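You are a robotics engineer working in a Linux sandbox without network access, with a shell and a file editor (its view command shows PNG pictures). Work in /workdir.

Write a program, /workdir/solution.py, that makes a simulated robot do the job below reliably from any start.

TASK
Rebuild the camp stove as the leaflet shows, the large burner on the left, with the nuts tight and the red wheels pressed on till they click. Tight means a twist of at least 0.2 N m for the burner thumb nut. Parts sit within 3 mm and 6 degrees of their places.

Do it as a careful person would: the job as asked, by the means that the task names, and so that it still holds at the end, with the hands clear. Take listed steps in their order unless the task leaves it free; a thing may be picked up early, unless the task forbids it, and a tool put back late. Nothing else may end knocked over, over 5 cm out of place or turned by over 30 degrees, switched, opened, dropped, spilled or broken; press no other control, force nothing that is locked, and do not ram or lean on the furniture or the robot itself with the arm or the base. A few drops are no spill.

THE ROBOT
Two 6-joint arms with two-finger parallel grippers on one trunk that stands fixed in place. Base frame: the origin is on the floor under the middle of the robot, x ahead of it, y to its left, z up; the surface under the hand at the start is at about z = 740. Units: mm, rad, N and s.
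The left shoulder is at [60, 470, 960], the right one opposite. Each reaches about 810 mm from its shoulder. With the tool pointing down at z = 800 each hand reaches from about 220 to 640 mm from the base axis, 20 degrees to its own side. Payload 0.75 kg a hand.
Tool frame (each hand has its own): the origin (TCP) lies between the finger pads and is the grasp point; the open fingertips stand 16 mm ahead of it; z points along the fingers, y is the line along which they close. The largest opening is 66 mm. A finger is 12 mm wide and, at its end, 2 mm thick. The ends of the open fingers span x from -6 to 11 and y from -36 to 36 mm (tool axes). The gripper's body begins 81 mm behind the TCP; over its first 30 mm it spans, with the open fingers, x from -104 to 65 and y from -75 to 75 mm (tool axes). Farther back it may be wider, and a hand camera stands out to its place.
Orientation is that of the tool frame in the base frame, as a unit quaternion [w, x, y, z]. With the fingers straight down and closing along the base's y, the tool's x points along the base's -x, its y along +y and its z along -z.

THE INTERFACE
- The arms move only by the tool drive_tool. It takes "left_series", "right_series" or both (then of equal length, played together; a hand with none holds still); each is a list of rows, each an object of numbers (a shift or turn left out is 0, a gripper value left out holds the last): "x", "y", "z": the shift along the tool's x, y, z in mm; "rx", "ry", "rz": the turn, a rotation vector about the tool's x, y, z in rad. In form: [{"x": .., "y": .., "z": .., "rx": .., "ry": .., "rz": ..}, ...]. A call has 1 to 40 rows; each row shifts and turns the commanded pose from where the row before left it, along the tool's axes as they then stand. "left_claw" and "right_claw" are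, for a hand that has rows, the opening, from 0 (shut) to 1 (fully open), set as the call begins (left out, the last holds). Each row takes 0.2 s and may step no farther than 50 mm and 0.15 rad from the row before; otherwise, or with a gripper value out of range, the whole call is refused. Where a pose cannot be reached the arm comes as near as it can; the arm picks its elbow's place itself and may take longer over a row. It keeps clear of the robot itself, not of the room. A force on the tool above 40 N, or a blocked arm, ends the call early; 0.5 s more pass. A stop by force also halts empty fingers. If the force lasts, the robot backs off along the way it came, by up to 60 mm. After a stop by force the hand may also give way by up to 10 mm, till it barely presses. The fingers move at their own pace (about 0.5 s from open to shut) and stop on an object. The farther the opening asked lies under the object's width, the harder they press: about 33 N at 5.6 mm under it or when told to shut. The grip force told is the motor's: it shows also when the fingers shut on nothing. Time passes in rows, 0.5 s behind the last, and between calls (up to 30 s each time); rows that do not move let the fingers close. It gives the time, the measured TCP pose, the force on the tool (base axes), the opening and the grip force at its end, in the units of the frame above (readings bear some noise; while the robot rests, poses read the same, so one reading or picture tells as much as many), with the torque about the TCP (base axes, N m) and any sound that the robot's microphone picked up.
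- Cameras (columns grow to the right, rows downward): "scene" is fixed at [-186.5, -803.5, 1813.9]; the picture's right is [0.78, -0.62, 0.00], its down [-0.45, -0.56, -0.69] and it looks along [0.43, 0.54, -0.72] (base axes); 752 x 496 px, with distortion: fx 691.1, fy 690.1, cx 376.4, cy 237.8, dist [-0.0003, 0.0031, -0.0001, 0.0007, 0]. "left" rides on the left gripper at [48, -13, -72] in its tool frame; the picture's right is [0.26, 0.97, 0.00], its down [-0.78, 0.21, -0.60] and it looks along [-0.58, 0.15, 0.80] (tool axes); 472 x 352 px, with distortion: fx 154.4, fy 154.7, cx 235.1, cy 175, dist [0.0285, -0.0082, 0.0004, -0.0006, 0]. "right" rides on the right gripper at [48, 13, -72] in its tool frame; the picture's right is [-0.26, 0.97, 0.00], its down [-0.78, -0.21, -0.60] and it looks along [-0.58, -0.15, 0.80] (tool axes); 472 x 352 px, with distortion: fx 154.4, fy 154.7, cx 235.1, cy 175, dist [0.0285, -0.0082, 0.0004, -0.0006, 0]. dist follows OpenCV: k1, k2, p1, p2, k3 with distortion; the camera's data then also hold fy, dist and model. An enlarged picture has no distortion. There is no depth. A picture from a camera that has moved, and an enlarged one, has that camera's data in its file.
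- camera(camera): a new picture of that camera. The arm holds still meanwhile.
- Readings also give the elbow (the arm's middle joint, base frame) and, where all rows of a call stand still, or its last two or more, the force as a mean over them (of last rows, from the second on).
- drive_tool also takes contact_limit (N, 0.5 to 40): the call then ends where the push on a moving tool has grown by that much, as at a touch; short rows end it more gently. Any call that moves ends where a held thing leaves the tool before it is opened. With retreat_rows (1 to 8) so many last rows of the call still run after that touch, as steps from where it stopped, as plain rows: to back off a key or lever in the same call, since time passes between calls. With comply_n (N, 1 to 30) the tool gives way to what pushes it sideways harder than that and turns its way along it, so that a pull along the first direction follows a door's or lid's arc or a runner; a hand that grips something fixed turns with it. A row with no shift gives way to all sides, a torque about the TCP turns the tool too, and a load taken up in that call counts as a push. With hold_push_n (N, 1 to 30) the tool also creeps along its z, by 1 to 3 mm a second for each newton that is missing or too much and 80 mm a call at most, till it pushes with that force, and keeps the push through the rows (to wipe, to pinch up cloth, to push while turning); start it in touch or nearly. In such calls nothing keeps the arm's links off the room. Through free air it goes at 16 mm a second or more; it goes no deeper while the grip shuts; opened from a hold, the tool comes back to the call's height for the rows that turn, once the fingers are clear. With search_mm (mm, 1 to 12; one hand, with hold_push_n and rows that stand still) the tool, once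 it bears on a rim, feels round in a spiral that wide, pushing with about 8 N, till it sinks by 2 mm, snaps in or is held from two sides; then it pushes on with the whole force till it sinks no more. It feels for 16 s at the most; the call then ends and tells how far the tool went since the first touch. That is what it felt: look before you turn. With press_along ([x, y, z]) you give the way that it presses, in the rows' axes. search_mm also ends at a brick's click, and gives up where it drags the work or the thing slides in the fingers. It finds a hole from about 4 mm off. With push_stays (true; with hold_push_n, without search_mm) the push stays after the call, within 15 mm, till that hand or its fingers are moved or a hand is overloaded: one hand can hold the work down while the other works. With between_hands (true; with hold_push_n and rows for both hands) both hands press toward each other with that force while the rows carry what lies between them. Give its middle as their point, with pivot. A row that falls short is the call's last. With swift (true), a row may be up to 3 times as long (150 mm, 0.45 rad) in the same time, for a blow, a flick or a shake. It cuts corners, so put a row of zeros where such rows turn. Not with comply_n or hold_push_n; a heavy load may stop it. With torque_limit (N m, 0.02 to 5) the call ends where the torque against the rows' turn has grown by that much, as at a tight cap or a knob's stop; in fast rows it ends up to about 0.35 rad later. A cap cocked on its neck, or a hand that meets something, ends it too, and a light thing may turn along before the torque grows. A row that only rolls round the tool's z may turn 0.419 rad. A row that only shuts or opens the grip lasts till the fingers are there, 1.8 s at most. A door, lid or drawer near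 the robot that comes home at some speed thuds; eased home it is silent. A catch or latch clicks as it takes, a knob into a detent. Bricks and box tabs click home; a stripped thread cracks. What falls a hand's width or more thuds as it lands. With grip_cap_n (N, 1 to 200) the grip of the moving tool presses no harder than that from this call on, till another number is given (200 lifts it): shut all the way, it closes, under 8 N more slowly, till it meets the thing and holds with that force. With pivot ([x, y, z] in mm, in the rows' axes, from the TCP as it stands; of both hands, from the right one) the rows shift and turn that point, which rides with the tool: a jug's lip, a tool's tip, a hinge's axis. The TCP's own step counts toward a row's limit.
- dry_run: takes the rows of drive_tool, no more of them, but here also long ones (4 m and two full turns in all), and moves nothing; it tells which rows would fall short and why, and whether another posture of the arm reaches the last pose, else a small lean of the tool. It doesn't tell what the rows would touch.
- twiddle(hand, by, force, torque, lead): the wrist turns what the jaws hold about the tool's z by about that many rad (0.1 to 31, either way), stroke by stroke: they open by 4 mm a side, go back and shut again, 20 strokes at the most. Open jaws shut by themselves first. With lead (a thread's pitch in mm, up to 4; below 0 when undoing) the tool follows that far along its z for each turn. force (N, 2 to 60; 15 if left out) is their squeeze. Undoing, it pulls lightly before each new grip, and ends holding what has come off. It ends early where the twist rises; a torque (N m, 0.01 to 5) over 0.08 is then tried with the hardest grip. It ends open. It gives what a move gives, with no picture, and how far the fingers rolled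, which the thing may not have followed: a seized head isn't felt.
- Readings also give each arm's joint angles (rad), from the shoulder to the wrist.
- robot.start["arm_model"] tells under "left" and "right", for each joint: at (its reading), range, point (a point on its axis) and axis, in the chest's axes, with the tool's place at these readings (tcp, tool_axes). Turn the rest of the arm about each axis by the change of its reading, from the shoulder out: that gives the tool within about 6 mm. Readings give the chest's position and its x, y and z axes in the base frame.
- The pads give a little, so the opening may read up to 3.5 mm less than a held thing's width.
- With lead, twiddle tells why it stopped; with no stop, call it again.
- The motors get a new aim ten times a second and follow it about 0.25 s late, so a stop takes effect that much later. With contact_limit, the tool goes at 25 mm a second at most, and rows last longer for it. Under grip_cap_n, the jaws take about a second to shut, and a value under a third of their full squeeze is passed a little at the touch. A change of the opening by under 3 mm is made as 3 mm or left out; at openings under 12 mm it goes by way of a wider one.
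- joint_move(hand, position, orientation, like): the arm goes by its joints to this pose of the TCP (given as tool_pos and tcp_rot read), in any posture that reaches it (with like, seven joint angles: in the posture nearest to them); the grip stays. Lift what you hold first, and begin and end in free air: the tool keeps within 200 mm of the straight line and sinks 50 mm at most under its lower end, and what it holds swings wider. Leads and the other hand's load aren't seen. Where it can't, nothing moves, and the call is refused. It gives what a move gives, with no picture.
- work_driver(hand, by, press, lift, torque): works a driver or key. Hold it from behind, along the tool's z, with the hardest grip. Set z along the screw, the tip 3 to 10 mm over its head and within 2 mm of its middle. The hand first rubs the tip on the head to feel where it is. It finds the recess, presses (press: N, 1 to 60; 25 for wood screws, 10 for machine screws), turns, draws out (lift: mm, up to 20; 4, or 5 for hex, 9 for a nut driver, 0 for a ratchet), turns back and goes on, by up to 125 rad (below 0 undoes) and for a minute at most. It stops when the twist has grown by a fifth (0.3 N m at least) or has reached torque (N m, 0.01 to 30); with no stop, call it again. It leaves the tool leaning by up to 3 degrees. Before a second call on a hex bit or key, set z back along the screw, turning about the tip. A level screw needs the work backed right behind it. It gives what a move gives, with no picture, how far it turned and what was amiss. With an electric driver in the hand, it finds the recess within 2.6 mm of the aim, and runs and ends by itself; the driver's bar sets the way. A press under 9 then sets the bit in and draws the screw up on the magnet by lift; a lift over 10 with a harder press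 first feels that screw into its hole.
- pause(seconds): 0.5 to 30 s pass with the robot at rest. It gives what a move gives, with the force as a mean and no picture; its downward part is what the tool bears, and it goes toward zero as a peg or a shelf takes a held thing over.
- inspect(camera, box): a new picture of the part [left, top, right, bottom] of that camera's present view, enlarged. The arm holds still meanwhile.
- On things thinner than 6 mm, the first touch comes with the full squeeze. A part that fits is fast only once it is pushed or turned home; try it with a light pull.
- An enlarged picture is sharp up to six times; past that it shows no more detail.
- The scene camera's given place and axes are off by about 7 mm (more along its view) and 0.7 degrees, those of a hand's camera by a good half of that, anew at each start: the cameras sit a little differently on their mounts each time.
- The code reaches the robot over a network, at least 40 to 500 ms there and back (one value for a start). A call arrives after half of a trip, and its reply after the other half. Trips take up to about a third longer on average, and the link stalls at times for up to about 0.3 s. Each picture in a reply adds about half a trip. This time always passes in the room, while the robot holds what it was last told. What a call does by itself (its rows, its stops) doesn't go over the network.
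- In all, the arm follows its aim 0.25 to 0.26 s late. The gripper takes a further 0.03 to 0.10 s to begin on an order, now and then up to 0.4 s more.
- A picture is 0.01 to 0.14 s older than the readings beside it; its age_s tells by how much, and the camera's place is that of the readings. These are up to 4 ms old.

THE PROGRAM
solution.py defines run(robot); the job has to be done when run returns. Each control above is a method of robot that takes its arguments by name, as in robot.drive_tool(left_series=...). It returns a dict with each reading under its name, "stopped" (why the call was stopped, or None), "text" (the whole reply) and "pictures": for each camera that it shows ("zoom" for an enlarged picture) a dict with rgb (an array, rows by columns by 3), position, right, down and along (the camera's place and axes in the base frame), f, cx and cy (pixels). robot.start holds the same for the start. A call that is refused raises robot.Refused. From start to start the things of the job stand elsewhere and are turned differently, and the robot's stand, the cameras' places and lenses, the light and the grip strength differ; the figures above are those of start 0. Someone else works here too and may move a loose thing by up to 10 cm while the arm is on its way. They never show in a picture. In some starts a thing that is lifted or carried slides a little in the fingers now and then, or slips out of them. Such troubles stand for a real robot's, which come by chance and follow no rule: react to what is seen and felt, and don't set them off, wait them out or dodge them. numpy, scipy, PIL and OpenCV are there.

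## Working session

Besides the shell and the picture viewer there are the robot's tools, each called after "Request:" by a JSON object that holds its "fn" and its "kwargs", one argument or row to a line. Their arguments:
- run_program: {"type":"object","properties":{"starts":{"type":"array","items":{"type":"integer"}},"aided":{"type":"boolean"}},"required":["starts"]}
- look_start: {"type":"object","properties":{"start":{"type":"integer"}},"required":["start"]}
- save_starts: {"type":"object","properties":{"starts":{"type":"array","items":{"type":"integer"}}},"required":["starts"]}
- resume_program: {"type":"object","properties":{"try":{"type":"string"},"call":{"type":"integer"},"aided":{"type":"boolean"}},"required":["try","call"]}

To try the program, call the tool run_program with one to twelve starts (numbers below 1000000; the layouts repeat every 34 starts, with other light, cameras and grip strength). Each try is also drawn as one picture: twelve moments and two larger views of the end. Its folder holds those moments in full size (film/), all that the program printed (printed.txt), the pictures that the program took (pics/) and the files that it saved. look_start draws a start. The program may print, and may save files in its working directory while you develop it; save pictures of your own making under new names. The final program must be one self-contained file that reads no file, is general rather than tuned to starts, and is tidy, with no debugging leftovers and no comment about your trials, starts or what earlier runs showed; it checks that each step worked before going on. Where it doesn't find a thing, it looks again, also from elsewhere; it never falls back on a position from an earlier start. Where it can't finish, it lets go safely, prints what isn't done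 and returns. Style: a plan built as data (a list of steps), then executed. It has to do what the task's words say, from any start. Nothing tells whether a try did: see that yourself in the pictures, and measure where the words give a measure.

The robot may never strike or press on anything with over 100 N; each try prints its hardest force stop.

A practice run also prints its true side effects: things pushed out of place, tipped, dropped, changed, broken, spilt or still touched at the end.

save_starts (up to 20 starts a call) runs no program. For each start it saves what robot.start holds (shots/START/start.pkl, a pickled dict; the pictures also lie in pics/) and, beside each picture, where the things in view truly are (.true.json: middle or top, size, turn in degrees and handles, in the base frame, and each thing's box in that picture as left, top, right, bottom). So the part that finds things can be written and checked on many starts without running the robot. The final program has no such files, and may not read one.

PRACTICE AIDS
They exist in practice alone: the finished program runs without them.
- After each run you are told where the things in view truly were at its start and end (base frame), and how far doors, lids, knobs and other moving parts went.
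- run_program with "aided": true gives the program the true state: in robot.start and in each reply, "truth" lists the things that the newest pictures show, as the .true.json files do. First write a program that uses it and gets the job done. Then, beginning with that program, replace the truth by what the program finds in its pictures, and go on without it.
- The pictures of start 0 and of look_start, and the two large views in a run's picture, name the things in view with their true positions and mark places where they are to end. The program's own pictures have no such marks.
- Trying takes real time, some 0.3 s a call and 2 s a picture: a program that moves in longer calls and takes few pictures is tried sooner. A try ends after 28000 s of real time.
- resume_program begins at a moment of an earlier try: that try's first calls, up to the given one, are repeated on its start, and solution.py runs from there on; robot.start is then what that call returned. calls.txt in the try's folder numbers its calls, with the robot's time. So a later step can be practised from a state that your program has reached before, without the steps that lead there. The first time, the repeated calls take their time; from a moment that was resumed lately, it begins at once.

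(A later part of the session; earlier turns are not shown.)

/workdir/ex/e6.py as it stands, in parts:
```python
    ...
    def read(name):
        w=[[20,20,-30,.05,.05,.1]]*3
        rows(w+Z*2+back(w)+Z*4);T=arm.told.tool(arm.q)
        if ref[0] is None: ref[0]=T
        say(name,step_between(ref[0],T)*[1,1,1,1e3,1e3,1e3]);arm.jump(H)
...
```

```bash
cd /workdir && sed -n 1011,1480p solution.py
```

```text
class Poke(Grasp):
    """A way to set the shut fingertips on a part, in its middle or on its near side, with the hand rolled."""

    def __init__(self, kind, heading, lean, roll, near_side):
        super().__init__(kind, heading, lean)
        self.rotation = self.rotation @ about_z(roll)
        self.opening, self.pinch = 0.0, np.array([4.4 + 4.9 * min(lean / 0.15, 1), 0, 15.3])
        back, height = kind.ledge if near_side else (0.0, kind.height)
        self.point, self.near_side = about_z(heading) @ [-back, 0, height], near_side


def unspun(pose):
    """The pose of a round part, with no turn about its own axis."""
    return frame(shortest_turn(UP, pose[:3, 2]), pose[:3, 3])


class Bench:
    """What is known of the table: stove, leaflet, loose parts, fitted parts and where the boards lie."""

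    LEANS = (-0.3, -0.15, 0.0, 0.15, 0.3, 0.42, 0.5, 0.56, 0.62, 0.7, 0.8, 0.9)
    MARGINS = (1.0, 4.0, 8.0, 14.0)
    DETOUR = 4.0

    def __init__(self):
        self.stove = self.leaflet = None
        self.loose, self.fitted, self.table_points, self.shunned = [], [], [], []
        self.grid = Grid((100, -760), (1000, 760), TABLE + 4, 2.0)
        self.wood, self.seen = (np.zeros(self.grid.points.shape[:2], np.float32) for _ in range(2))

    def missing(self):
        """How many parts of each kind are neither fitted nor known to lie somewhere."""
        counts = {kind: kind.count - sum(part.kind is kind for part in self.loose + self.fitted)
                  for kind in KINDS.values()}
        return {kind: count for kind, count in counts.items() if count > 0}

    def stove_shape(self, placed=()):
        return Shape(STOVE_BODIES, [body for part in [*self.fitted, *placed] for body in part.kind.bodies(part.pose)])

    def mounted(self, skip=None):
        return [Part(part.kind, self.stove @ part.pose) for part in self.fitted if part is not skip]

    def fitted_at(self, seat):
        return next((part for part in self.fitted if np.allclose(part.pose, seat)), None)

    def screen(self, view, parts=()):
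        """A copy of the view in which the stove, the leaflet and the given parts are blanked out."""
        view = view.without(self.mounted() + list(parts))
        view.cover(place(self.stove, STOVE_HULL))
        if self.leaflet is not None:
            view.cover(place(self.leaflet, LEAFLET_CORNERS))
        return view

    def note_ground(self, view):
        """Note where the view shows a wooden board and where the bare table."""
        view = self.screen(view, self.loose)
        colours, valid = self.grid.lay(view, view.rgb.astype(np.float32))
        weight = valid * (300 / np.linalg.norm(self.grid.points - view.pose[:3, 3], axis=2)) ** 4
        self.wood += weight * looks("wood", colours, view.paint)
        self.seen += weight

    def ground(self):
        """A map of the height of the table and its boards; spots that were hidden follow their surroundings."""
        wood, seen = (cv2.blur(sums, (3, 3)) + 1e-3 * cv2.GaussianBlur(sums, (0, 0), 12)
                      for sums in (self.wood, self.seen))
        boards = cv2.morphologyEx((wood > 0.5 * seen).astype(np.uint8), cv2.MORPH_OPEN, np.ones((9, 9)))
        return np.where(boards, BOARD, TABLE).astype(np.float32)

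    def painted(self, solids):
        """A map of how high these convex solids stand."""
        tops = np.zeros_like(self.wood)
        for solid in sorted(solids, key=lambda solid: solid[:, 2].max()):
            corners = np.rint(16 * (solid[:, 1::-1] - self.grid.low[::-1]) / self.grid.pitch).astype(np.int32)
            cv2.fillConvexPoly(tops, cv2.convexHull(corners), float(solid[:, 2].max()), shift=4)
        return tops

    def heights(self, skip=None):
        """A map of how high things stand, apart from the ground and from the part to skip."""
        solids = []
        if self.stove is not None:
            solids += [place(self.stove, STOVE_RIM), place(self.stove, GAS_INLET)]
            solids += [place(self.stove, circle(radius, top) + [x, y, 0]) for x in BURNER_X.values()
                       for radius, top, y in ((49, 5.4, 0), (9, POST_TOP, 0), (3, STUD_TOP, 0), (9, 4, SPINDLE_Y),
                                              (3, SPINDLE_TOP, SPINDLE_Y))]
        if self.leaflet is not None:
            solids += [place(self.leaflet, [(x, y, 1.732 * (front + 3)) for x in (front, 300) for y in (-212, 212)])
                       for front in range(0, 150, 3)]
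        for part in self.mounted(skip) + [part for part in self.loose if part is not skip]:
            solids += [place(part.pose, solid) for solid in part.kind.solids]
        return self.painted(solids)

    def widened(self, tops, margin):
        size = 2 * int(margin / self.grid.pitch) + 1
        return cv2.dilate(tops, cv2.getStructuringElement(cv2.MORPH_ELLIPSE, (size, size)))

    def route(self, arm, goal):
        """Poses that take the hand over everything on the table to the goal, with room for a load to swing."""
        points = hand_points(arm.side, Arm.FULL_OPENING)
        swing = np.zeros(len(points))
        if arm.load:
            load = np.vstack([place(arm.load.pose, arm.load.kind.hull()), arm.load.middle])
            points = np.vstack([points, load])
            swing = np.r_[swing, 0.35 * np.linalg.norm(load - arm.grasp.pinch, axis=1)]
        tops = np.maximum(self.widened(self.heights(), 20), BOARD + 66) + 12
        start, end = arm.q, arm.chain.joints(goal)
        count = int(np.ceil(max(length((end - start) * [14, 12, 9, 7, 7, 7]), 1)))
        way = [arm.chain.tool(q) for q in np.linspace(start, end, count + 1)]
        for _ in range(2):
            skins = [place(pose, points) for pose in way]
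            lifts = np.array([max((tops[self.grid.cells(skin)] + swing - skin[:, 2]).max(), 0) for skin in skins])
            apart = np.abs(np.arange(count + 1)[:, None] - np.arange(count + 1))
            lifts = np.maximum((lifts - 25 * np.maximum(apart - 1, 0)).max(1), 0)
            way = [arm.drawn_in(shifted(pose, lift * UP), -0.03, 0.55) for pose, lift in zip(way, lifts)]
            if any(pose is None for pose in way):
                raise Trouble(f"no way for the {arm.side} arm")
        return straight(arm.pose, way[0], 25) + way[1:] + straight(way[-1], goal, 20)

    def judge(self, skip=None):
        """A function that gives the cost of the hand standing at a pose: infinite where it would hit something."""
        tops = self.heights(skip)
        maps, ground = [self.widened(tops, margin) for margin in self.MARGINS], self.widened(self.ground(), 3)

        def cost(tool, points):
            tips = points[:, 2] > 15
            slack = np.where(points[:, 2] < -60, 1.0, 0.5)
            works_on_stove = abs(tops[self.grid.cells(tool[:3, 3])] - STOVE_TOP) < 1
            floor = np.where(works_on_stove & (points[:, 2] > 0), STOVE_TOP + 1, 0)
            points = place(tool, points)
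            cells = self.grid.cells(points)
            hits = [((points[:, 2] < top[cells] + slack * margin) & (top[cells] > floor)).any()
                    for top, margin in zip(maps, self.MARGINS)]
            sunk = max((ground[cells] - points[:, 2])[tips].max() - 1.5, 0)
            return np.inf if hits[0] else np.dot(hits[1:], [6, 1.5, 0.4]) + 0.3 * sunk ** 2

        return cost

    def strain(self, arm, tool, rise):
        """The cost of a pose for the arm: infinite where it cannot stand there and rise from there."""
        if tool[2, 2] > -0.57:
            return np.inf
        q = np.array([arm.chain.joints(shifted(tool, height * UP)) for height in (-2, rise)])
        room = np.minimum(q - Chain.LOW, Chain.HIGH - q).min(0)
        if room.min() < 0 or np.ptp(q, axis=0).max() > 1:
            return np.inf
        cramped = (np.maximum(1 - room / [.2, .15, .35, .5, .3, .5], 0) ** 2).sum()
        failed = sum(length((tool - pose)[:2, 3]) < 40 and length((tool - pose)[:3, :3]) < 0.35
                     for pose in self.shunned)
        return 4 * cramped + 0.15 * q[0, 5] ** 2 + 1.5 * failed

    def best_grasp(self, arm, kind, pose, lean, cost, rise=65.0):
        """The best grasp with one lean on a part at this pose, if there is any."""
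        best = None
        for heading in np.arange(0, 2 * np.pi, np.pi / 2 if kind.extras else np.pi / 30):
            grasp = Grasp(kind, heading, lean)
            tool = grasp.tool(pose)
            grasp.cost = self.strain(arm, tool, rise) + 20 * tool[2, 1] ** 2 + lean ** 2 + 2 * max(-lean, 0)
            if grasp.cost < (best.cost if best else np.inf):
                grasp.cost += cost(tool, hand_points(arm.side, grasp.opening))
            if grasp.cost < (best.cost if best else np.inf):
                best = grasp
        return best

    def grasps(self, arms, kind, pose, cost):
        """The best grasp for each arm and lean that has one."""
        found = {(arm, lean): self.best_grasp(arm, kind, pose, lean, cost) for arm in arms for lean in self.LEANS
                 if length((pose[:3, 3] - arm.shoulder)[:2]) < 680 + 215 * np.sin(lean)}
        return {key: grasp for key, grasp in found.items() if grasp}

    def resting_places(self, part):
        """Poses on level, free spots of the table or the stove where a part can be set down for a while."""
        tops = self.heights(part)
        surface = np.maximum(self.ground(), tops)
        level = self.widened(surface, part.kind.radius + 7) + self.widened(-surface, part.kind.foot + 5) < 1
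        known = self.painted([np.array(self.table_points)]) > 0
        free = level & known & ((tops == 0) & (self.widened(self.seen, 60) > 0) | (np.abs(tops - STOVE_TOP) < 1))
        return [upright([*self.grid.points[row, column, :2], surface[row, column]])
                for row, column in 5 * np.argwhere(free[::5, ::5])]

    def transfer(self, arms, parts, seat, other_seat=None):
        """How to bring one of the parts to the seat, or a stage nearer to it: (part, arm, grasp, goal).

        If its twin has to go to another seat later, that counts too.
        """
        options = []
        for part in parts:
            ways, twins = self.ways(arms, part, seat), [twin for twin in parts if twin is not part]
            later = self.ways(arms, twins[0], other_seat) if ways and twins and other_seat is not None else []
            options += [(way[0] + min([after[0] for after in later] + [60]), *way[1:]) for way in ways]
        if not options:
            raise Trouble(f"no hand can bring the {parts[0].kind.name} to its place")
        return min(options, key=lambda option: option[0])[1:]

    def ways(self, arms, part, seat):
        """The ways to begin moving a part to the seat, as (cost, part, arm, grasp, goal)."""
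        cost = self.judge(part)
        picks, puts = (self.grasps(arms, part.kind, pose, cost) for pose in (part.pose, seat))
        ways = [(picks[key].cost + 2 * puts[key].cost, part, key[0], picks[key], seat) for key in picks if key in puts]
        least_pick, least_put = (min([grasp.cost for grasp in found.values()], default=np.inf)
                                 for found in (picks, puts))
        if min([way[0] for way in ways], default=np.inf) > least_pick + 2 * least_put + self.DETOUR:
            ways += self.relays(arms, part, picks, puts, cost)
        if not part.kind.extras and least_pick > 10:
            ways += [(way[0] + 2 * least_put, *way[1:]) for way in self.drags(arms, part, cost)]
        return ways

    def relays(self, arms, part, picks, puts, cost):
        """Ways to set a part down where it can be taken anew, by the same hand or the other."""
        shoulders = [min(found, key=lambda key: found[key].cost)[0].shoulder for found in (picks, puts)]
        strained = lambda pose: sum((length((pose[:3, 3] - shoulder)[:2]) - 500) ** 2 for shoulder in shoulders)
        options, tried = [], []
        for spot in sorted(self.resting_places(part), key=strained):
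            if len(options) < 12 and len(tried) < 40 and all(length(spot[:3, 3] - other) > 25 for other in tried):
                tried.append(spot[:3, 3])
                for yaw in np.arange(6) * np.pi / 12 if part.kind.extras else [0.0]:
                    rest = upright(spot[:3, 3], yaw)
                    there = self.grasps(arms, part.kind, rest, cost)
                    first = {key: picks[key].cost + there[key].cost for key in there if key in picks}
                    second = [there[key].cost + 2 * puts[key].cost for key in there if key in puts]
                    if first and second:
                        key = min(first, key=first.get)
                        options.append((first[key] + min(second) + self.DETOUR, part, key[0], picks[key], rest))
        return options

    def toil(self, arm, grasp, pose, cost, rise=65.0):
        """The cost of one grasp on a part at this pose."""
        tool = grasp.tool(pose)
        strain = self.strain(arm, tool, rise) + grasp.lean ** 2 + 2 * max(-grasp.lean, 0)
        return strain + cost(tool, hand_points(arm.side, grasp.opening)) if strain < np.inf else strain

    def pokes(self, arm, kind, pose, cost, near_side=False):
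        """The best few ways to set the fingertips on a part."""
        heading = arm.heading_to(pose[:3, 3]) - yaw_of(pose)
        pokes = [Poke(kind, heading + turned, lean, roll, near_side) for lean in np.arange(0, 0.91, 0.05)
                 for turned in np.arange(-6, 7) * 0.1 for roll in np.arange(-4, 5) * 0.22]
        for poke in pokes:
            poke.cost = self.toil(arm, poke, pose, cost)
        return sorted((poke for poke in pokes if poke.cost < np.inf), key=lambda poke: poke.cost)[:10]

    def drags(self, arms, part, cost):
        """Ways to drag a part that is hard to grasp to a spot where it is easier."""
        arm = min(arms, key=lambda arm: length(part.middle - arm.shoulder))
        start = upright(part.pose[:3, 3])
        pokes = [poke for near_side in (False, True)
                 for poke in self.pokes(arm, part.kind, shifted(start, -4 * UP), cost, near_side)]
        blocked = self.widened(np.maximum(self.heights(part), self.ground()), part.kind.radius) > start[2, 3] + 4
        options, tried = [], []
        for spot in self.resting_places(part):
            way = spot[:3, 3] - start[:3, 3]
            if 15 < length(way) < 110 and abs(way[2]) < 4 and all(length(way - other) > 18 for other in tried):
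                stages = [shifted(start, share * way * [1, 1, 0]) for share in np.linspace(0, 1, 5)]
                if any(blocked[self.grid.cells(stage[:3, 3])] for stage in stages[1:]):
                    continue
                tried.append(way)
                toil = [max(self.toil(arm, poke, shifted(stage, -4 * UP), cost) for stage in stages)
                        + 2 * poke.near_side for poke in pokes]
                picks = self.grasps([arm], part.kind, spot, cost) if min(toil, default=np.inf) < np.inf else {}
                if picks:
                    total = 0.5 * min(toil) + 2 * min(grasp.cost for grasp in picks.values()) + length(way) / 40 + 6
                    options.append((total, part, arm, pokes[np.argmin(toil)], stages[-1]))
        return options

    def sweep(self, arms, part, step):
        """The arm and the grasps, step (rad) apart, of the best clockwise stroke round a fitted part."""
        kind, pose, cost, options = part.kind, self.stove @ part.pose, self.judge(part), []
        for arm in arms:
            for lean in self.LEANS:
                headings = arm.heading_to(pose[:3, 3]) - yaw_of(pose) - np.arange(-1.5, 1.51, step)
                grasps = [Grasp(kind, heading, lean) for heading in headings]
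                toil = np.array([self.toil(arm, grasp, pose, cost, 30) for grasp in grasps])
                for limit in (2, 5, 10, 20):
                    ends = np.flatnonzero(np.diff(np.r_[0, toil < limit, 0])).reshape(-1, 2)
                    options += [(toil[a:b].max() + 8 / ((b - a - 1) * step), arm, grasps[a:b])
                                for a, b in ends if (b - a) * step > 0.5]
        if not options:
            raise Trouble(f"no hand can turn the {kind.name}")
        return min(options, key=lambda option: option[0])[1:]


# ---------------------------------------------------------------- getting to know the table

class Scout:
    """Moves the arms through free air, and finds the stove, the leaflet and the parts."""

    # Looks at the stove: aim along the stove, distance, turn of the hand, lean of the hand, opening.
    STOVE_LOOKS = [(0, 300, 0, .2, 66), (0, 270, .9, .1, 46), (0, 270, -.9, .1, 23), (-80, 230, 0, .6, 35),
                   (80, 230, .5, .55, 56), (0, 380, -.5, .5, 0), (0, 220, 0, 0, 0)]
    # Looks at the table: the left camera's place and the hand's lean; the right arm mirrors them.
    SURVEYS = [[(330, 140, 1160, 0), (430, 140, 1120, .32), (430, 440, 1130, .32), (330, 440, 1160, 0)],
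               [(250, 250, 1080, -.1), (400, 30, 1040, .1), (520, 150, 1060, .35), (560, 440, 1060, .35),
                (400, 580, 1060, .1), (250, 520, 1080, -.1)]]
    SURVEY_BOXES = [[45, 2, 245, 151], [227, 2, 427, 151]]
    FINGER_BOX = [140, 100, 330, 242]

    def __init__(self, robot):
        self.robot, self.bench = robot, Bench()
        self.arms = [Arm(robot, side, robot.start) for side in ("left", "right")]

    @staticmethod
    def home(arm):
        return frame(aim(0, 0), [300, np.sign(arm.shoulder[1]) * 480, 1020])

    def park(self, arm):
        if length(step_between(arm.pose, self.home(arm))[:3]) > 40:
            arm.follow(self.bench.route(arm, self.home(arm)), rest=0)

    def travel(self, arm, goal, **options):
        """Take one hand to the goal, with the other out of the way."""
        for other in self.arms:
            if other is not arm:
                self.park(other)
        arm.follow(self.bench.route(arm, goal), **options)

    def vantage(self, arm, point, distance, turned=0.0, lean=0.1):
        """A pose from which the hand's camera sees a point, clear of the fingers."""
        poses = []
        for more in np.arange(0, 0.91 - lean, 0.1):
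            rotation = aim(arm.heading_to(point) + turned, lean + more)
            pose = frame(rotation, point - rotation @ (arm.mount[:3, 3] + distance * unit([-0.25, 0, 0.97])))
            poses.append(shifted(pose, max(900 - pose[2, 3], 0) * UP))
        return next((pose for pose in poses if arm.chain.room(pose) > 0.08), arm.drawn_in(poses[0], 0.08))

    def survey_pose(self, arm, x, y, z, lean):
        side = np.sign(arm.shoulder[1])
        rotation = aim(-0.26 * side, lean)
        return arm.drawn_in(frame(rotation, [x, side * y, z] - rotation @ [48, 0, -72]), 0.03)

    def overviews(self):
        """Views of the whole table: from the fixed camera first, then from the hands."""
        yield View(self.robot.camera(camera="scene")["pictures"]["scene"]), 0.015
        for arm in self.arms:
            for look in self.SURVEYS[0][:2]:
                self.travel(arm, self.survey_pose(arm, *look), opening=0)
                yield arm.look(), 0.06

    def prepare(self):
        """Find the stove, calibrate both arms by it and find the parts."""
        self.bench = Bench()
        self.arms = [Arm(self.robot, arm.side, self.robot.pause(seconds=0.5)) for arm in self.arms]
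        for arm in self.arms:
            arm.jump(self.home(arm))
        self.find_stove()
        for arm in self.arms:
            self.calibrate(arm)
        self.survey(calibrating=True)

    def find_stove(self):
        """Find the stove and the leaflet. The stove, set level at its known height, anchors all that follows."""
        shape, best = Shape(STOVE_BODIES), Fit(None)
        places = np.mgrid[330:700:12, -290:291:12].reshape(2, -1).T
        groups = [[upright([x, y, STOVE_TOP], yaw) for x, y in places] for yaw in np.arange(48) * np.pi / 24]
        for view, sway in self.overviews():
            found = best_fit([fit([(view, shape)], guess, [10, 10, 10, sway, sway, .1], 7)
                              for guess in likeliest(view, shape, groups, 8, 8)])
            if found.score > best.score:
                best, best_view = found, view
            if best.score > 0.45:
                break
        if best.score < 0.34:
            raise Trouble("the stove is not to be seen")
        eye, middle = best_view.pose[:3, 3], best.pose[:3, 3]
        middle = eye + (middle - eye) * (STOVE_TOP - eye[2]) / (middle[2] - eye[2])
        self.bench.stove = upright(middle, yaw_of(best.pose))
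        best_view.pose = self.bench.stove @ inverse(best.pose) @ best_view.pose
        self.find_leaflet(best_view)

    def find_leaflet(self, view):
        places = np.mgrid[550:900:12, -350:351:12].reshape(2, -1).T
        groups = [[upright([x, y, TABLE], yaw) for x, y in places] for yaw in np.arange(-8, 9) * 0.05]
        found = best_fit([fit([(view, LEAFLET_SHAPE)], guess, [15, 15, 5, .02, .02, .1], 8)
                          for guess in likeliest(view, LEAFLET_SHAPE, groups, 8, 4)])
        if found.score > 0.6 and found.count > 50:
            self.bench.leaflet = upright([*found.pose[:2, 3], TABLE], yaw_of(found.pose))

    def sight_stove(self, arm, view, sway):
        """Improve an arm's calibration by a view of the stove, which may be off by sway (rad)."""
        stove, shape = self.bench.stove, self.bench.stove_shape()
        if len(trace(view, outline_in(view, shape, stove), stove)[0]) < 250:
            return
        steps = np.arange(-sway, sway + 0.01, 0.025)
        guesses = [view.pose @ frame(turn([a, b, c])) @ inverse(view.pose) @ stove
                   for a in steps for b in steps for c in steps[::2]]
        found = best_fit([fit([(view, shape)], guess, [15, 15, 15, .08, .08, .08], 7)
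                          for guess in likeliest(view, shape, [guesses], 7, 5 if sway > 0.05 else 2)])
        if found.score > 0.45:
            arm.add_sighting(view, found, stove)
            misfits = arm.calibrate()
            arm.paints += list(view.colours(place(found.pose, STOVE_PAINT)))

    def calibrate(self, arm):
        """Learn where the fingers and the camera truly are from views of the fingers and of the stove."""
        for attempt in range(3):
            stove_views, finger_views = [], []
            for along, distance, turned, lean, opening in self.STOVE_LOOKS:
                pose = self.vantage(arm, place(self.bench.stove, [along, 0, 0]), distance, turned + 0.2 * attempt, lean)
                if pose is None:
                    continue
                self.travel(arm, pose, opening=opening)
                stove_views.append(arm.look(place(self.bench.stove, 1.15 * STOVE_RIM)))
                if opening:
                    finger_views.append(arm.look(box=self.FINGER_BOX))
            fingers_found = arm.find_fingers(finger_views)
            for view in stove_views:
                self.sight_stove(arm, arm.mask(view), [0.15, 0.1, 0.1, 0.05][min(len(arm.sightings), 3)])
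            if fingers_found and len(arm.sightings) >= 4:
                return
        raise Trouble(f"the {arm.side} camera could not be calibrated")

    def nearest_arm(self, point):
        return min(self.arms, key=lambda arm: length(point - arm.shoulder))

    def views_of(self, point, radius):
        """Views of the surroundings of a point, each from another side."""
        arm = self.nearest_arm(point)
        for distance, turned, lean in ((1.8, 0, 0.15), (2.0, 0.8, 0.35), (2.0, -0.8, 0.35)):
            pose = self.vantage(arm, point, max(distance * radius, 190), turned, lean)
            if pose is not None:
                self.travel(arm, pose, opening=0)
                yield arm.look(point + circle(radius, 0))

    def local_stove(self, view, *placed):
        """Where the stove lies as seen from close by, with further parts placed on it."""
        bench = self.bench
        sight = [(view, bench.stove_shape(placed))]
        near, wide = (fit(sight, bench.stove, [2.5, 2.5, 1.5, .006, .006, .008], blur) for blur in (1.2, 3))
        found = wide if wide.score > 1.05 * near.score else near
        if found.score < 0.45:
            raise Trouble("the stove is not where it was")
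        if length(step_between(bench.stove, found.pose)[:2]) > 2:
            bench.stove = upright([*found.pose[:2, 3], STOVE_TOP], yaw_of(found.pose))
        return found.pose

    def refind_stove(self):
        """Make sure of the stove's place, in case it has been pushed."""
        stove, shape = self.bench.stove, self.bench.stove_shape()
        shifts = np.mgrid[-120:121:10, -120:121:10].reshape(2, -1).T
        groups = [[stove @ upright([x, y, 0], yaw) for x, y in shifts] for yaw in np.arange(-8, 9) * 0.08]
        for view in self.views_of(stove[:3, 3], 210):
            found = best_fit([fit([(view, shape)], guess, [10, 10, 2, .006, .006, .1], 7)
                              for guess in [stove, *likeliest(view, shape, groups, 7, 4)]])
            if found.score > 0.5:
                self.bench.stove = upright([*found.pose[:2, 3], STOVE_TOP], yaw_of(found.pose))
                return
        raise Trouble("the stove is not to be seen")

    def spot_parts(self, views, low, high):
        """Add the missing parts that the views show on the table between two corners, or on the stove."""
        bench, known = self.bench, len(self.bench.loose)
        bench.loose += find_parts([bench.screen(view) for view in views], bench.missing(),
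                                  Grid(low, high, TABLE + 12, 1.5), bench.loose)
        if bench.missing():
            rim = place(bench.stove, STOVE_RIM)
            burners = [Part(KINDS["thumb nut"], bench.stove @ upright([x, 0, 0])) for x in BURNER_X.values()]
            found = find_parts([view.without(bench.mounted()) for view in views], bench.missing(),
                               Grid(rim.min(0), rim.max(0), STOVE_TOP + 10, 1.5), bench.loose + burners)
            bench.loose += [part for part in found if part.score > 0.45]

    def survey(self, calibrating=False):
        """Look the whole table over for the loose parts; look again from elsewhere if some are missing."""
        bench, views = self.bench, []
        for looks in self.SURVEYS:
            for arm in sorted(self.arms, key=lambda arm: abs(arm.pose[1, 3])):
                taken = []
                for look in looks:
                    self.travel(arm, self.survey_pose(arm, *look), opening=0)
                    taken += [arm.look(box=box) for box in self.SURVEY_BOXES]
                for view in taken if calibrating else ():
                    self.sight_stove(arm, arm.mask(view), 0.025)
                    if bench.leaflet is None:
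                        self.find_leaflet(view)
```

```bash
cd /workdir && sed -n 1481,1968p solution.py
```

```text
                views += [arm.mask(view) for view in taken]
            bench.loose = []
            self.spot_parts(views, (180, -700), (860, 700))
            if not bench.missing() and all(part.score > 0.33 for part in bench.loose):
                break
        if calibrating:
            bench.table_points = [part.middle for part in bench.loose] + list(place(bench.stove, STOVE_RIM))
            if bench.leaflet is not None:
                bench.table_points += list(place(bench.leaflet, LEAFLET_CORNERS[:2]))
            for view in views:
                bench.note_ground(view)

    def search(self, point):
        """Look for the missing parts: round a point first, then everywhere."""
        bench, views, known = self.bench, [], list(self.bench.loose)
        for view in self.views_of(point, 150):
            views.append(view)
            bench.loose = list(known)
            self.spot_parts(views, point - 200, point + 200)
            if not bench.missing() and all(part.score > 0.45 for part in bench.loose[len(known):]):
                return
        self.survey()


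# ---------------------------------------------------------------- picking and placing

class Handler(Scout):
    """Picks parts up, carries them and puts them down."""

    HOVER, TIPPED, TOUCH, SQUASH = 55.0, 0.2, 9.0, 5.5

    def __init__(self, robot):
        super().__init__(robot)
        self.last_seen = self.last_goal = None

    def hover(self, arm, goal, height=HOVER, **options):
        """Take a hand to a height above the goal, and make sure that it got there."""
        self.last_goal = goal
        self.travel(arm, shifted(goal, height * UP), **options)
        astray = step_between(arm.pose, shifted(goal, height * UP))
        if length(astray[:3]) > 25 or length(astray[3:]) > 0.15:
            raise Trouble(f"the {arm.side} arm does not get there")

    @staticmethod
    def levelled(part):
        """The part's pose, laid flat where it can only be lying flat."""
        tilt = angle_between(UP, part.pose[:3, 2])
        if tilt < 0.02 + 1.6 / part.kind.radius and not part.kind.extras or tilt < 0.025:
            return upright(part.middle - part.kind.height / 2 * UP, yaw_of(part.pose) if part.kind.extras else 0.0)
        return part.pose if part.kind.extras else unspun(part.pose)

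    def look_closely(self, arm, part):
        """Correct the pose of a loose part from where the hand now is."""
        others = [other for other in self.bench.loose if other is not part and not other.kind.extras]
        view = arm.look(place(part.pose, part.kind.hull(12)))
        found = examine([view.without(others)], part, 6)
        self.last_seen = part.middle
        if found.score < (0.4 if part.middle[2] < STOVE_TOP + 15 else 0.3):
            self.bench.loose.remove(part)
            raise Trouble(f"the {part.kind.name} is not where it was")
        part.pose = self.levelled(found)

    def descend(self, arm, goal, point, slack=1.3):
        """Come straight down from hovering to within slack (mm) of the goal."""
        arm.go(shifted(goal, 42 * UP), shifted(goal, 30 * UP), pace=15, rest=0)
        arm.settle(goal, point, 20, 14, 1.5)
        arm.sink(goal, point, slack, 5, self.TOUCH)

    def ascend(self, arm, **options):
        arm.go(shifted(arm.pose, 12 * UP), pace=6, rest=0)
        arm.rise(self.HOVER - 12, **options)

    def holds(self, arm, kind):
        return kind.grip - self.SQUASH < arm.opening < kind.grip + 2.5

    def pick(self, arm, part, grasp):
        kind = part.kind
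        self.hover(arm, grasp.tool(part.pose), opening=grasp.opening)
        for _ in range(3):
            self.look_closely(arm, part)
            grasp = self.bench.best_grasp(arm, kind, part.pose, grasp.lean, self.bench.judge(part))
            if grasp is None:
                raise Trouble(f"the {kind.name} needs another grasp")
            goal = grasp.tool(part.pose)
            away = step_between(arm.pose, shifted(goal, self.HOVER * UP))
            if length(away[:3]) < 15 and length(away[3:]) < 0.35:
                break
            self.hover(arm, goal)
        self.descend(arm, goal, grasp.pinch)
        if arm.miss(goal, grasp.pinch)[2] > 4:
            raise Trouble(f"the fingers did not get down to the {kind.name}")
        if arm.force[2] > self.TOUCH:
            arm.relax()
        arm.grip(0)
        if not self.holds(arm, kind):
            raise Trouble(f"the fingers missed the {kind.name}")
        held = inverse(arm.pose) @ part.pose @ upright((0, 0, 0), grasp.heading)
        held[1, 3] = 0.0
        arm.load, arm.grasp = Part(kind, held), grasp
        self.bench.loose.remove(part)
        self.ascend(arm, rest=0)

    @staticmethod
    def find_in_hand(arm):
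        """Correct the pose of the part in the fingers, which may have slid or swung. Tells whether it was seen."""
        load, spread = arm.load, [5, .4, 4, .005, .15, .02]
        view = arm.look(place(arm.pose @ load.pose, load.kind.hull(10)))
        sight, was, pivot = [(view, load.kind.shape)], view.tool @ load.pose, view.tool @ frame(None, arm.grasp.pinch)
        still = fit(sight, was, [1.5, .4, 1, .005, .02, .01], 1.5)
        slid = best_fit([fit(sight, nudged(was, [x, 0, z, 0, 0, 0]), spread, 2.5, was)
                         for x, z in ((0, 0), (-5, 0), (5, 0), (0, -4))])
        found = slid if slid.score > 1.15 * still.score else still
        if found is slid or found.score < 0.45:
            groups = [[nudged(pivot, [x, 0, z, 0, angle, 0]) @ inverse(pivot) @ was
                       for x in (-6, -3, 0, 3, 6) for z in (-3, 0, 3)] for angle in np.arange(-16, 17) * 0.04]
            guesses = likeliest(view, load.kind.shape, groups, 2, 8)
            swung = best_fit([fit(sight, guess, spread, 2.5) for guess in guesses])
            found = swung if swung.score > max(1.25 * still.score, 1.1 * found.score) else found
        if found.score > 0.25:
            load.pose = inverse(view.tool) @ found.pose
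        return found.score > 0.25

    def check_hold(self, arm):
        if not self.holds(arm, arm.load.kind) or not self.find_in_hand(arm):
            raise Trouble(f"the {arm.load.kind.name} has slipped")
        if self.tipped(arm) > self.TIPPED:
            raise Trouble(f"the {arm.load.kind.name} has tipped in the fingers")

    @staticmethod
    def tipped(arm):
        """How far the held part has swung from the way it was grasped."""
        return angle_between(arm.load.pose[:3, 2], arm.grasp.rotation[2])

    def tool_for(self, arm, grasp, goal):
        """The tool's pose that brings the held part to the goal, as near to the grasp's as can be.

        A part that hangs askew only touches down with its rim.
        """
        rotation, held, tipped = grasp.tool(goal)[:3, :3], arm.load.pose, self.tipped(arm)
        if tipped > self.TIPPED:
            return frame(rotation, goal[:3, 3] + arm.load.kind.radius * np.sin(tipped) * UP - rotation @ held[:3, 3])
        if arm.load.kind.extras:
            return goal @ upright((0, 0, 0), grasp.heading) @ inverse(held)
        rotation = shortest_turn(rotation @ held[:3, 2], goal[:3, 2]) @ rotation
        return frame(rotation, goal[:3, 3] - rotation @ held[:3, 3])

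    def carry(self, arm, goal, height):
        """Bring the held part to a height above the goal. Gives the grasp that it will have there."""
        grasp = self.bench.best_grasp(arm, arm.load.kind, goal, arm.grasp.lean, self.bench.judge())
        if grasp is None:
            raise Trouble(f"no room to put the {arm.load.kind.name} down")
        self.hover(arm, self.tool_for(arm, grasp, goal), height)
        return grasp

    def let_go(self, arm):
        kind, self.last_seen = arm.load.kind, place(arm.pose, arm.load.middle)
        arm.load = None
        arm.grip(min(kind.grip + 10, Arm.FULL_OPENING))
        self.ascend(arm)

    def set_down(self, arm, rest):
        """Put the held part down on a free spot."""
        kind = arm.load.kind
        goal, point = self.tool_for(arm, self.carry(arm, rest, self.HOVER), rest), arm.load.pose[:3, 3]
        self.descend(arm, shifted(goal, -1.0 * UP), point, 3)
        self.bench.loose.append(Part(kind, shifted(rest, arm.miss(goal, point) * [1, 1, 0])))
        self.let_go(arm)

    def put_aside(self, arm):
        """Put the held part down on the nearest spot that has room for it and for the hand."""
        cost, here = self.bench.judge(), place(arm.pose, arm.load.middle)
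        for rest in sorted(self.bench.resting_places(arm.load), key=lambda rest: length(rest[:3, 3] - here)):
            grasp = self.bench.best_grasp(arm, arm.load.kind, rest, arm.grasp.lean, cost)
            if grasp and grasp.cost < 4:
                return self.set_down(arm, rest)
        raise Trouble(f"no free spot for the {arm.load.kind.name}")

    def drag(self, arm, part, poke, rest):
        """Draw a part along the table with the fingertips."""
        self.hover(arm, poke.tool(upright(part.pose[:3, 3])), opening=0)
        self.look_closely(arm, part)
        self.descend(arm, shifted(poke.tool(upright(part.pose[:3, 3])), -4 * UP), poke.pinch)
        goal = shifted(poke.tool(rest), -7 * UP)
        arm.go(shifted(arm.pose, -3 * UP), goal, pace=6, free=False)
        part.pose = shifted(rest, arm.miss(goal, poke.pinch) * [1, 1, 0])
        self.ascend(arm)
        self.look_closely(arm, part)

    def fetch(self, kind, seat):
        """Get a part of this kind into a hand that can take it to a seat on the stove. Gives the arm."""
        bench = self.bench
        goal = bench.stove @ seat
        other = bench.stove @ shifted(seat, [-2 * seat[0, 3], 0, 0]) if kind.fits_both else None
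        for _ in range(5):
            parts = [part for part in bench.loose if part.kind is kind]
            if not parts:
                raise Trouble(f"no {kind.name} is to be seen")
            in_the_way = [part for part in parts if length((part.middle - goal[:3, 3])[:2]) < kind.radius + 20]
            part, arm, grasp, rest = bench.transfer(self.arms, in_the_way or parts, goal, other)
            if isinstance(grasp, Poke):
                self.drag(arm, part, grasp, rest)
                continue
            self.pick(arm, part, grasp)
            if rest is goal:
                return arm
            self.set_down(arm, rest)
        raise Trouble(f"the {kind.name} does not come within reach")


# ---------------------------------------------------------------- the steps of the job

class Job(Handler):
    """Carries out the steps of the plan."""

    TRIES, SHORT = 9, 2.2
    THREAD, PITCH, BITE, NOTCH = 6.0, 1.0, 4.0, 0.06
    SNUG, TIGHT, AMPLE = 0.12, 0.2, 0.34

    def look_at_seat(self, arm, kind, seat):
        return arm.look(place(self.bench.stove @ seat, np.vstack([kind.hull(10), circle(62, -seat[2, 3])])))

    def seat_miss(self, view, kind, seat, proud=0.0):
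        """How far a part lies from its seat (shift and turn, in the seat's axes); None if it isn't there."""
        goal = self.local_stove(view, Part(kind, seat)) @ seat
        spread = [3, 3, 3, .03, .03, .08] if kind.extras else [1, 1, 3, .03, .03, .03]
        fits = [fit([(view, kind.shape)], shifted(goal, z * UP), spread, blur)
                for z in np.arange(0, proud + 3.1, 3) for blur in (0.8, 2)]
        likely = lambda found: 1.2 if -2.5 < step_between(goal, found.pose)[2] < proud + 2.5 else 1.0
        found = rated([view], kind, max(fits, key=lambda found: found.score * found.count ** 0.3 * likely(found)))
        return step_between(goal, found.pose) if found.score > (0.27 if kind.rides_post else 0.38) else None

    def seated(self, view, kind, seat, proud):
        """Whether the view shows a part on its seat, or at most proud (mm) above it."""
        miss = self.seat_miss(view, kind, seat, proud)
        return miss is not None and length(miss[:2]) < 2.5 and -4 < miss[2] < proud + 3 and abs(miss[5]) < 0.08

    def lower_onto(self, arm, seat, entry, proud):
        """Line the held part up over its seat and lower it. Tells whether it got there.

        A hand that meets resistance drifts away from its shoulder, so a part for the post is aimed a little short:
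        the post's cone then centres it instead of tipping it.
        """
        bench, kind = self.bench, arm.load.kind
        grasp = self.carry(arm, bench.stove @ seat, entry + 16)
        self.check_hold(arm)
        held = place(arm.pose @ arm.load.pose, kind.hull(10))
        view = arm.look(np.vstack([held, place(bench.stove @ seat, circle(62, -seat[2, 3]))]))
        target = self.local_stove(view.without([Part(kind, view.tool @ arm.load.pose)])) @ seat
        short = self.SHORT * kind.rides_post * unit((arm.shoulder - target[:3, 3]) * [1, 1, 0])
        goal, point = self.tool_for(arm, grasp, shifted(target, short)), arm.load.pose[:3, 3]
        arm.settle(goal, point, entry + 9, entry + 3)
        if kind.extras:
            arm.settle(goal, point, 25, 17)
        arm.sink(shifted(goal, (proud - 0.5) * UP), point, 1.3, 10)
        self.check_hold(arm)
        miss = place(arm.pose, arm.load.pose[:3, 3]) - target[:3, 3]
        return length(miss[:2]) < 3.5 and miss[2] < proud + 3

    def stack(self, kind, seat, entry, proud=0.0):
        """Slide a part down over what stands entry (mm) above its seat, until it rests proud (mm) of the seat."""
        bench = self.bench
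        if bench.fitted_at(seat):
            return
        arm = self.fetch(kind, seat)
        for _ in range(3):
            if self.lower_onto(arm, seat, entry, proud):
                break
            arm.rise(max(place(bench.stove @ seat, (entry + 16) * UP)[2] - place(arm.pose, arm.load.pose[:3, 3])[2], 5))
        else:
            raise Trouble(f"the {kind.name} does not go on")
        self.let_go(arm)
        if not self.seated(self.look_at_seat(arm, kind, seat), kind, seat, proud):
            raise Trouble(f"the {kind.name} is not on its seat")
        bench.fitted.append(Part(kind, seat))

    def check(self, kind, seat, entry):
        """Make sure that a part still sits on its seat, and put it back if it doesn't."""
        bench = self.bench
        if bench.fitted_at(seat) and not self.seen_seated(kind, seat, 0.0):
            bench.fitted.remove(bench.fitted_at(seat))
            raise Trouble(f"the {kind.name} has left its seat")
        self.stack(kind, seat, entry)

    def seen_seated(self, kind, seat, proud):
        """Whether a part is seen on its seat from any side."""
        return any(self.seated(view, kind, seat, proud) for view in self.views_of((self.bench.stove @ seat)[:3, 3], 70))

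    def find_nut(self, arm, nut):
        """The nut's seat as the hand sees it and its height above it, which bounds the turn that is left."""
        view = self.look_at_seat(arm, nut.kind, nut.pose)
        miss = self.seat_miss(view, nut.kind, nut.pose, self.THREAD)
        if miss is None or length(miss[:2]) > 3:
            self.bench.fitted.remove(nut)
            raise Trouble(f"the {nut.kind.name} is not on its stud")
        height, rate = miss[2], 2 * np.pi / self.PITCH
        least = rate * (height - 1.2) + self.BITE if height > 1.2 else -np.inf
        nut.turn_left = float(np.clip(nut.turn_left, least, rate * max(height, 0.5) + self.BITE))
        return self.local_stove(view) @ shifted(nut.pose, [*(0.5 * miss[:2]), 0]), height

    def is_tight(self, nut, twists):
        """Whether the nut is down and has resisted with the full twist, or long since let the fingers slip."""
        peaks = np.array([max(twists[max(k - 8, 0):k + 1]) for k in range(len(twists))])
        resisted = (peaks > self.TIGHT).sum() * self.NOTCH > 3.2 or sum(twist > self.AMPLE for twist in twists) > 3
        return nut.turn_left < (1 if resisted else -10)

    def stroke(self, arm, nut, way, grasp, twists):
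        """Turn the nut along the way, notch by notch where it resists, and go back. Gives the angle turned."""
        arm.grip(0)
        if not self.holds(arm, nut.kind):
            raise Trouble(f"the fingers missed the {nut.kind.name}")
        done, first = 0, len(twists)
        while done < len(way) - 1 and not self.is_tight(nut, twists):
            nearly = nut.turn_left < 8
            notches = 14 if not nearly else 1 if max(twists[-9:]) > self.SNUG else 6
            poses = way[done + 1:done + 1 + notches]
            arm.follow(poses[::-2][::-1], free=False, rest=0)
            done += len(poses)
            nut.turn_left -= len(poses) * self.NOTCH
            if nearly:
                twists.append(arm.twist / np.cos(grasp.lean))
            if length(arm.miss(way[done], grasp.pinch)[:2]) > 3.5:
                break
        arm.grip(grasp.opening)
        arm.follow([shifted(pose, 5 * UP) for pose in way[:done + 1:2][::-1]], rest=0)
        return done * self.NOTCH

    def tighten(self, kind, seat, entry):
        """Run a nut down its stud stroke by stroke, and turn it on until it is tight."""
        self.stack(kind, seat, entry, self.THREAD)
        nut = self.bench.fitted_at(seat)
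        arm, grasps = self.bench.sweep(self.arms, nut, self.NOTCH)
        self.hover(arm, grasps[0].tool(self.bench.stove @ seat), opening=grasps[0].opening)
        twists, turned, looked = [0.0], 0.0, -np.inf
        while not self.is_tight(nut, twists):
            if turned > 75:
                raise Trouble(f"the {kind.name} does not come tight")
            if turned > looked + 4:
                (pose, height), looked = self.find_nut(arm, nut), turned
            way = [shifted(grasp.tool(pose), 0.6 * max(height - 1, 0) * UP) for grasp in grasps]
            if turned:
                arm.level(way[0], grasps[0].pinch, -2, 3)
            else:
                self.descend(arm, way[0], grasps[0].pinch)
            turned += self.stroke(arm, nut, way, grasps[0], twists)
        self.ascend(arm)
        if self.find_nut(arm, nut)[1] > 2:
            raise Trouble(f"the {kind.name} binds before it is down")
        self.refind_stove()

    def heard_click(self):
        return any("snap" in sound for arm in self.arms for sound in arm.sounds)

    def press_on(self, kind, seat, entry):
        """Press a wheel down its spindle with the shut fingertips until it clicks."""
        bench = self.bench
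        for arm in () if bench.fitted_at(seat) else self.arms:
            arm.sounds.clear()
        self.stack(kind, seat, entry, 1.0)
        cost = bench.judge(bench.fitted_at(seat))
        options = [(poke, arm) for arm in self.arms for poke in bench.pokes(arm, kind, bench.stove @ seat, cost)]
        if not options:
            raise Trouble(f"no hand can press the {kind.name}")
        poke, arm = min(options, key=lambda option: option[0].cost)
        for pushes in (6, 7, 8):
            self.hover(arm, poke.tool(bench.stove @ seat), opening=0)
            goal = poke.tool(self.local_stove(self.look_at_seat(arm, kind, seat)) @ seat)
            self.descend(arm, shifted(goal, UP), poke.pinch)
            for push in range(pushes):
                arm.bear_down(4)
                if push >= 2 and self.heard_click():
                    break
            self.ascend(arm, opening=50)
            if not self.seated(self.look_at_seat(arm, kind, seat), kind, seat, 0.0):
                bench.fitted.remove(bench.fitted_at(seat))
                raise Trouble(f"the {kind.name} is not home")
            if self.heard_click():
                return
        print(f"the {kind.name} sits on its seat, but no click was heard")

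    def free_hands(self):
        """Lift the hands clear of things and put down what they hold."""
        reading = self.robot.pause(seconds=0.5)
        for arm in self.arms:
            arm.take(reading)
            if arm.load and arm.opening < arm.load.kind.grip - self.SQUASH:
                self.last_seen, arm.load = place(arm.pose, arm.load.middle), None
            if arm.pose[2, 3] < (980 if arm.load else 930):
                if not arm.load:
                    arm.grip(arm.opening + 10)
                arm.rise(75)
            arm.jump(arm.pose)
        for arm in self.arms:
            if arm.load:
                self.find_in_hand(arm)
                self.put_aside(arm)

    def recover(self, step):
        """After trouble: free the hands and make sure of where the stove and the parts are."""
        bench = self.bench
        self.free_hands()
        if step.action == "prepare":
            return
        self.refind_stove()
        kind, seat, entry = step.arguments
        if kind in bench.missing() and not bench.fitted_at(seat):
            if self.seen_seated(kind, seat, self.THREAD if step.action == "tighten" else 0.0):
                bench.fitted.append(Part(kind, seat))
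        if bench.missing():
            self.search(bench.stove[:3, 3] if self.last_seen is None else self.last_seen * [1, 1, 0] + BOARD * UP)
        if kind in bench.missing() and not bench.fitted_at(seat):
            self.find_caught(kind, seat, entry)

    def find_caught(self, kind, seat, entry):
        """Look for a part that has caught on its way down or has fallen onto the burner; it counts as loose."""
        goal = self.bench.stove @ seat
        views = list(self.views_of(goal[:3, 3], 70))
        places = np.mgrid[-24:25:4, -24:25:4, 0:entry + 6:5].reshape(3, -1).T
        tilts = np.vstack([np.zeros(3), circle(0.2, 0, 6), circle(0.4, 0, 9)])
        groups = [[goal @ frame(turn(tilt), at) for at in places] for tilt in tilts]
        found = [examine(views, Part(kind, guess), 5, 0.0)
                 for view in views for guess in likeliest(view, kind.shape, groups, 3, 4)]
        found = [part for part in found if part.score > 0.38 and part.pose[2, 3] > goal[2, 3] - 3]
        self.bench.loose += sorted(found, key=lambda part: part.score)[-1:]

    def attempt(self, step):
        """Carry a step out, trying again after trouble. Tells whether it worked."""
        self.bench.shunned = []
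        for attempt in range(self.TRIES):
            self.last_goal = None
            try:
                if attempt:
                    self.recover(step)
                getattr(self, step.action)(*step.arguments)
                return True
            except Trouble as trouble:
                print(f"{step.text}: {trouble}")
                if self.last_goal is not None:
                    self.bench.shunned.append(self.last_goal)
        return False

    def withdraw(self):
        """Take both hands away from the work, empty and open."""
        for _ in range(3):
            try:
                self.free_hands()
                for arm in self.arms:
                    self.park(arm)
                    arm.grip(Arm.FULL_OPENING)
                return
            except Trouble as trouble:
                print(f"withdrawing: {trouble}")


# ---------------------------------------------------------------- the plan

Step = collections.namedtuple("Step", "text action arguments")

# The layers of a burner as the leaflet orders them, with the height of each one's seat.
LAYERS = [("dish", 5.4), ("ribbed ring", 17.4), ("plain ring", 25.4), ("ribbed ring", 33.4), ("plate", 41.4)]
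NUT_SEAT, WHEEL_SEAT, SUPPORT_ENTRY = 49.4, 4.0, 62.0


def make_plan():
    burners = BURNER_X.items()
    plan = [Step("find the stove and its parts", "prepare", ())]
    plan += [Step(f"fit the {size} {layer} as layer {number}", "stack",
                  (KINDS[f"{size} {layer}"], upright([x, 0, height]), STUD_TOP - height))
             for number, (layer, height) in enumerate(LAYERS, 1) for size, x in burners]
    plan += [Step(f"screw the thumb nut tight on the {size} burner", "tighten",
                  (KINDS["thumb nut"], upright([x, 0, NUT_SEAT]), STUD_TOP - NUT_SEAT)) for size, x in burners]
    supports = {size: (KINDS["pan support"], upright([x, 0, 0], np.pi / 4), SUPPORT_ENTRY) for size, x in burners}
    plan += [Step(f"set a pan support round the {size} burner", "stack", supports[size]) for size in supports]
    plan += [Step(f"press a red wheel on for the {size} burner", "press_on",
                  (KINDS["red wheel"], upright([x, SPINDLE_Y, WHEEL_SEAT]), SPINDLE_TOP - WHEEL_SEAT))
             for size, x in burners]
    plan += [Step(f"check the pan support of the {size} burner", "check", supports[size]) for size in supports]
    return plan


def run(robot):
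    job, plan = Job(robot), make_plan()
    while plan and job.attempt(plan[0]):
        plan.pop(0)
    job.withdraw()
    for step in plan:
        print("not done:", step.text)
    if not plan:
        print("The stove is rebuilt.")
```

```bash
cd /workdir && cat > /tmp/unused.py <<'E'
import ast,re,collections
src=open('/workdir/solution.py').read()
t=ast.parse(src)
for f in ast.walk(t):
    if isinstance(f,ast.FunctionDef):
        st={n.id for n in ast.walk(f) if isinstance(n,ast.Name) and isinstance(n.ctx,ast.Store)}
        ld={n.id for n in ast.walk(f) if isinstance(n,ast.Name) and isinstance(n.ctx,ast.Load)}
        args={a.arg for a in f.args.args}
        u=(st|args)-ld-{'_','self'}
        if u: print(f.name,f.lineno,u)
words=collections.Counter(re.findall(r'[A-Za-z_]\w*',src))
names=set()
for n in ast.walk(t):
    if isinstance(n,(ast.FunctionDef,ast.ClassDef)): names.add(n.name)
    if isinstance(n,ast.Name) and isinstance(n.ctx,ast.Store): names.add(n.id)
    if isinstance(n,ast.Attribute) and isinstance(n.ctx,ast.Store): names.add(n.attr)
print([n for n in names if words[n]<2])
attrs_ld={n.attr for n in ast.walk(t) if isinstance(n,ast.Attribute) and isinstance(n.ctx,ast.Load)}
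print({n.attr for n in ast.walk(t) if isinstance(n,ast.Attribute) and isinstance(n.ctx,ast.Store)}-attrs_ld)
E
python3 /tmp/unused.py; grep -n -B1 -A2 "misfits" src/*.py | cut -c1-200; grep -n "first" src/i_job.py | cut -c1-220; head -12 src/a_geo.py; cat build.py; cat ed.py
```

```text
curves 348 {'eye'}
hides 351 {'eye'}
sight_stove 1385 {'misfits'}
spot_parts 1456 {'known'}
stroke 1786 {'first'}
['wrap', 'run']
set()
src/e_arm.py-260-        """Fit the errors of the readings to the sightings. Gives each sighting's misfit."""
src/e_arm.py:261:        def misfits(errors):
src/e_arm.py-262-            chain = Chain(self.shoulder, errors * self.ERROR_SPREAD)
src/e_arm.py-263-            return np.array([weight @ step_between(seen, chain.tool(q) @ self.mount)
--
src/e_arm.py-266-        def softened(errors):
src/e_arm.py:267:            miss = misfits(errors)
src/e_arm.py-268-            return np.r_[(miss / (1 + (miss ** 2).sum(1, keepdims=True) / 25) ** 0.25).ravel(), errors]
src/e_arm.py-269-
--
src/e_arm.py-271-        self.chain = Chain(self.shoulder, errors * self.ERROR_SPREAD)
src/e_arm.py:272:        return np.linalg.norm(misfits(errors), axis=1)
--
src/h_scout.py-111-            arm.add_sighting(view, found, stove)
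src/h_scout.py:112:            misfits = arm.calibrate()
src/h_scout.py:113:            say('  sighting', arm.side, found.score, found.count, step_between(stove, found.pose)[:3], misfits)  #dev
src/h_scout.py-114-            arm.paints += list(view.colours(place(found.pose, STOVE_PAINT)))
src/h_scout.py-115-        else: say('  no sighting', found.score, found.count)  #dev
298:        done, first = 0, len(twists)
310:        say('   stroke', done, nut.turn_left, arm.miss(way[done], grasp.pinch), [round(100 * twist) for twist in twists[first:]])  #dev
import collections
import copy
import functools

import cv2
import numpy as np
from scipy.optimize import least_squares
from scipy.spatial.transform import Rotation

UP = np.array([0.0, 0.0, 1.0])


import sys,glob,re,pickle
# build.py [dev|final|main.py] [RUN CALL]
mode=sys.argv[1] if len(sys.argv)>1 else 'dev'
src=''.join(open(f).read() for f in sorted(glob.glob('/workdir/src/[a-y]_*.py')))
if mode=='final':
    src+=open('/workdir/src/z_run.py').read()
    src=''.join(l for l in src.splitlines(True) if not l.rstrip().endswith('#dev'))
else:
    src+=open('/workdir/src/z_run.py').read()+('' if mode=='dev' else open(mode).read())+open('/workdir/wrap.py').read()
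    if len(sys.argv)>2:
        C,K=pickle.load(open(sorted(glob.glob(f'/workdir/runs/{sys.argv[2]}*'))[0]+'/log.pkl','rb'))
        st={k:v for k,v in C[0][2].items() if k!='truth'}
        src+=f'_RESUME = ({pickle.dumps(st)!r}, {K["states"][int(sys.argv[3])]!r})\n'
compile(src,'solution.py','exec')
import symtable,builtins
import dis
def names(c):
    yield from (i.argval for i in dis.get_instructions(c) if i.opname=='LOAD_GLOBAL')
    for k in c.co_consts:
        if hasattr(k,'co_code'): yield from names(k)
g={};exec(compile(src,'solution.py','exec'),g)
bad={n for n in names(compile(src,'s','exec')) if n not in g and not hasattr(builtins,n)};assert not bad,bad
open('/workdir/solution.py','w').write(src)
print(len(src.splitlines()),'lines')
def sub(f,a,b):
    f='/workdir/src/'+f if not f.startswith('/') else f
    s=open(f).read();assert s.count(a)==1,(f,a,s.count(a));open(f,'w').write(s.replace(a,b))
def cut(f,a,b,new):
    f='/workdir/src/'+f if not f.startswith('/') else f
    s=open(f).read();assert s.count(a)==1,(f,a,s.count(a));i=s.index(a);j=s.index(b,i) if b else len(s);open(f,'w').write(s[:i]+new+s[j:])
```

```bash
cd /workdir && grep -n "wrap(\|known" src/*.py | cut -c1-170; sed -n 268,274p src/e_arm.py
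```

```text
src/a_geo.py:33:def wrap(angle, period=2 * np.pi):
src/e_arm.py:131:        """Go to a pose in open air by the joints; afterwards the command is exactly known."""
src/g_bench.py:56:    """What is known of the table: stove, leaflet, loose parts, fitted parts and where the boards lie."""
src/g_bench.py:69:        """How many parts of each kind are neither fitted nor known to lie somewhere."""
src/g_bench.py:211:        known = self.painted([np.array(self.table_points)]) > 0
src/g_bench.py:212:        free = level & known & ((tops == 0) & (self.widened(self.seen, 60) > 0) | (np.abs(tops - STOVE_TOP) < 1))
src/h_scout.py:71:        """Find the stove and the leaflet. The stove, set level at its known height, anchors all that follows."""
src/h_scout.py:177:        bench, known = self.bench, len(self.bench.loose)
src/h_scout.py:186:        for part in bench.loose[known:]: say('  part', part.kind.name, part.middle, np.degrees(angle_between(UP, part.pose[:3, 2])), part.score)  #dev
src/h_scout.py:215:        bench, views, known = self.bench, [], list(self.bench.loose)
src/h_scout.py:218:            bench.loose = list(known)
src/h_scout.py:220:            if not bench.missing() and all(part.score > 0.45 for part in bench.loose[len(known):]):
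            return np.r_[(miss / (1 + (miss ** 2).sum(1, keepdims=True) / 25) ** 0.25).ravel(), errors]

        errors = least_squares(softened, self.chain.errors / self.ERROR_SPREAD, method="lm", xtol=1e-4).x
        self.chain = Chain(self.shoulder, errors * self.ERROR_SPREAD)
        return np.linalg.norm(misfits(errors), axis=1)
```

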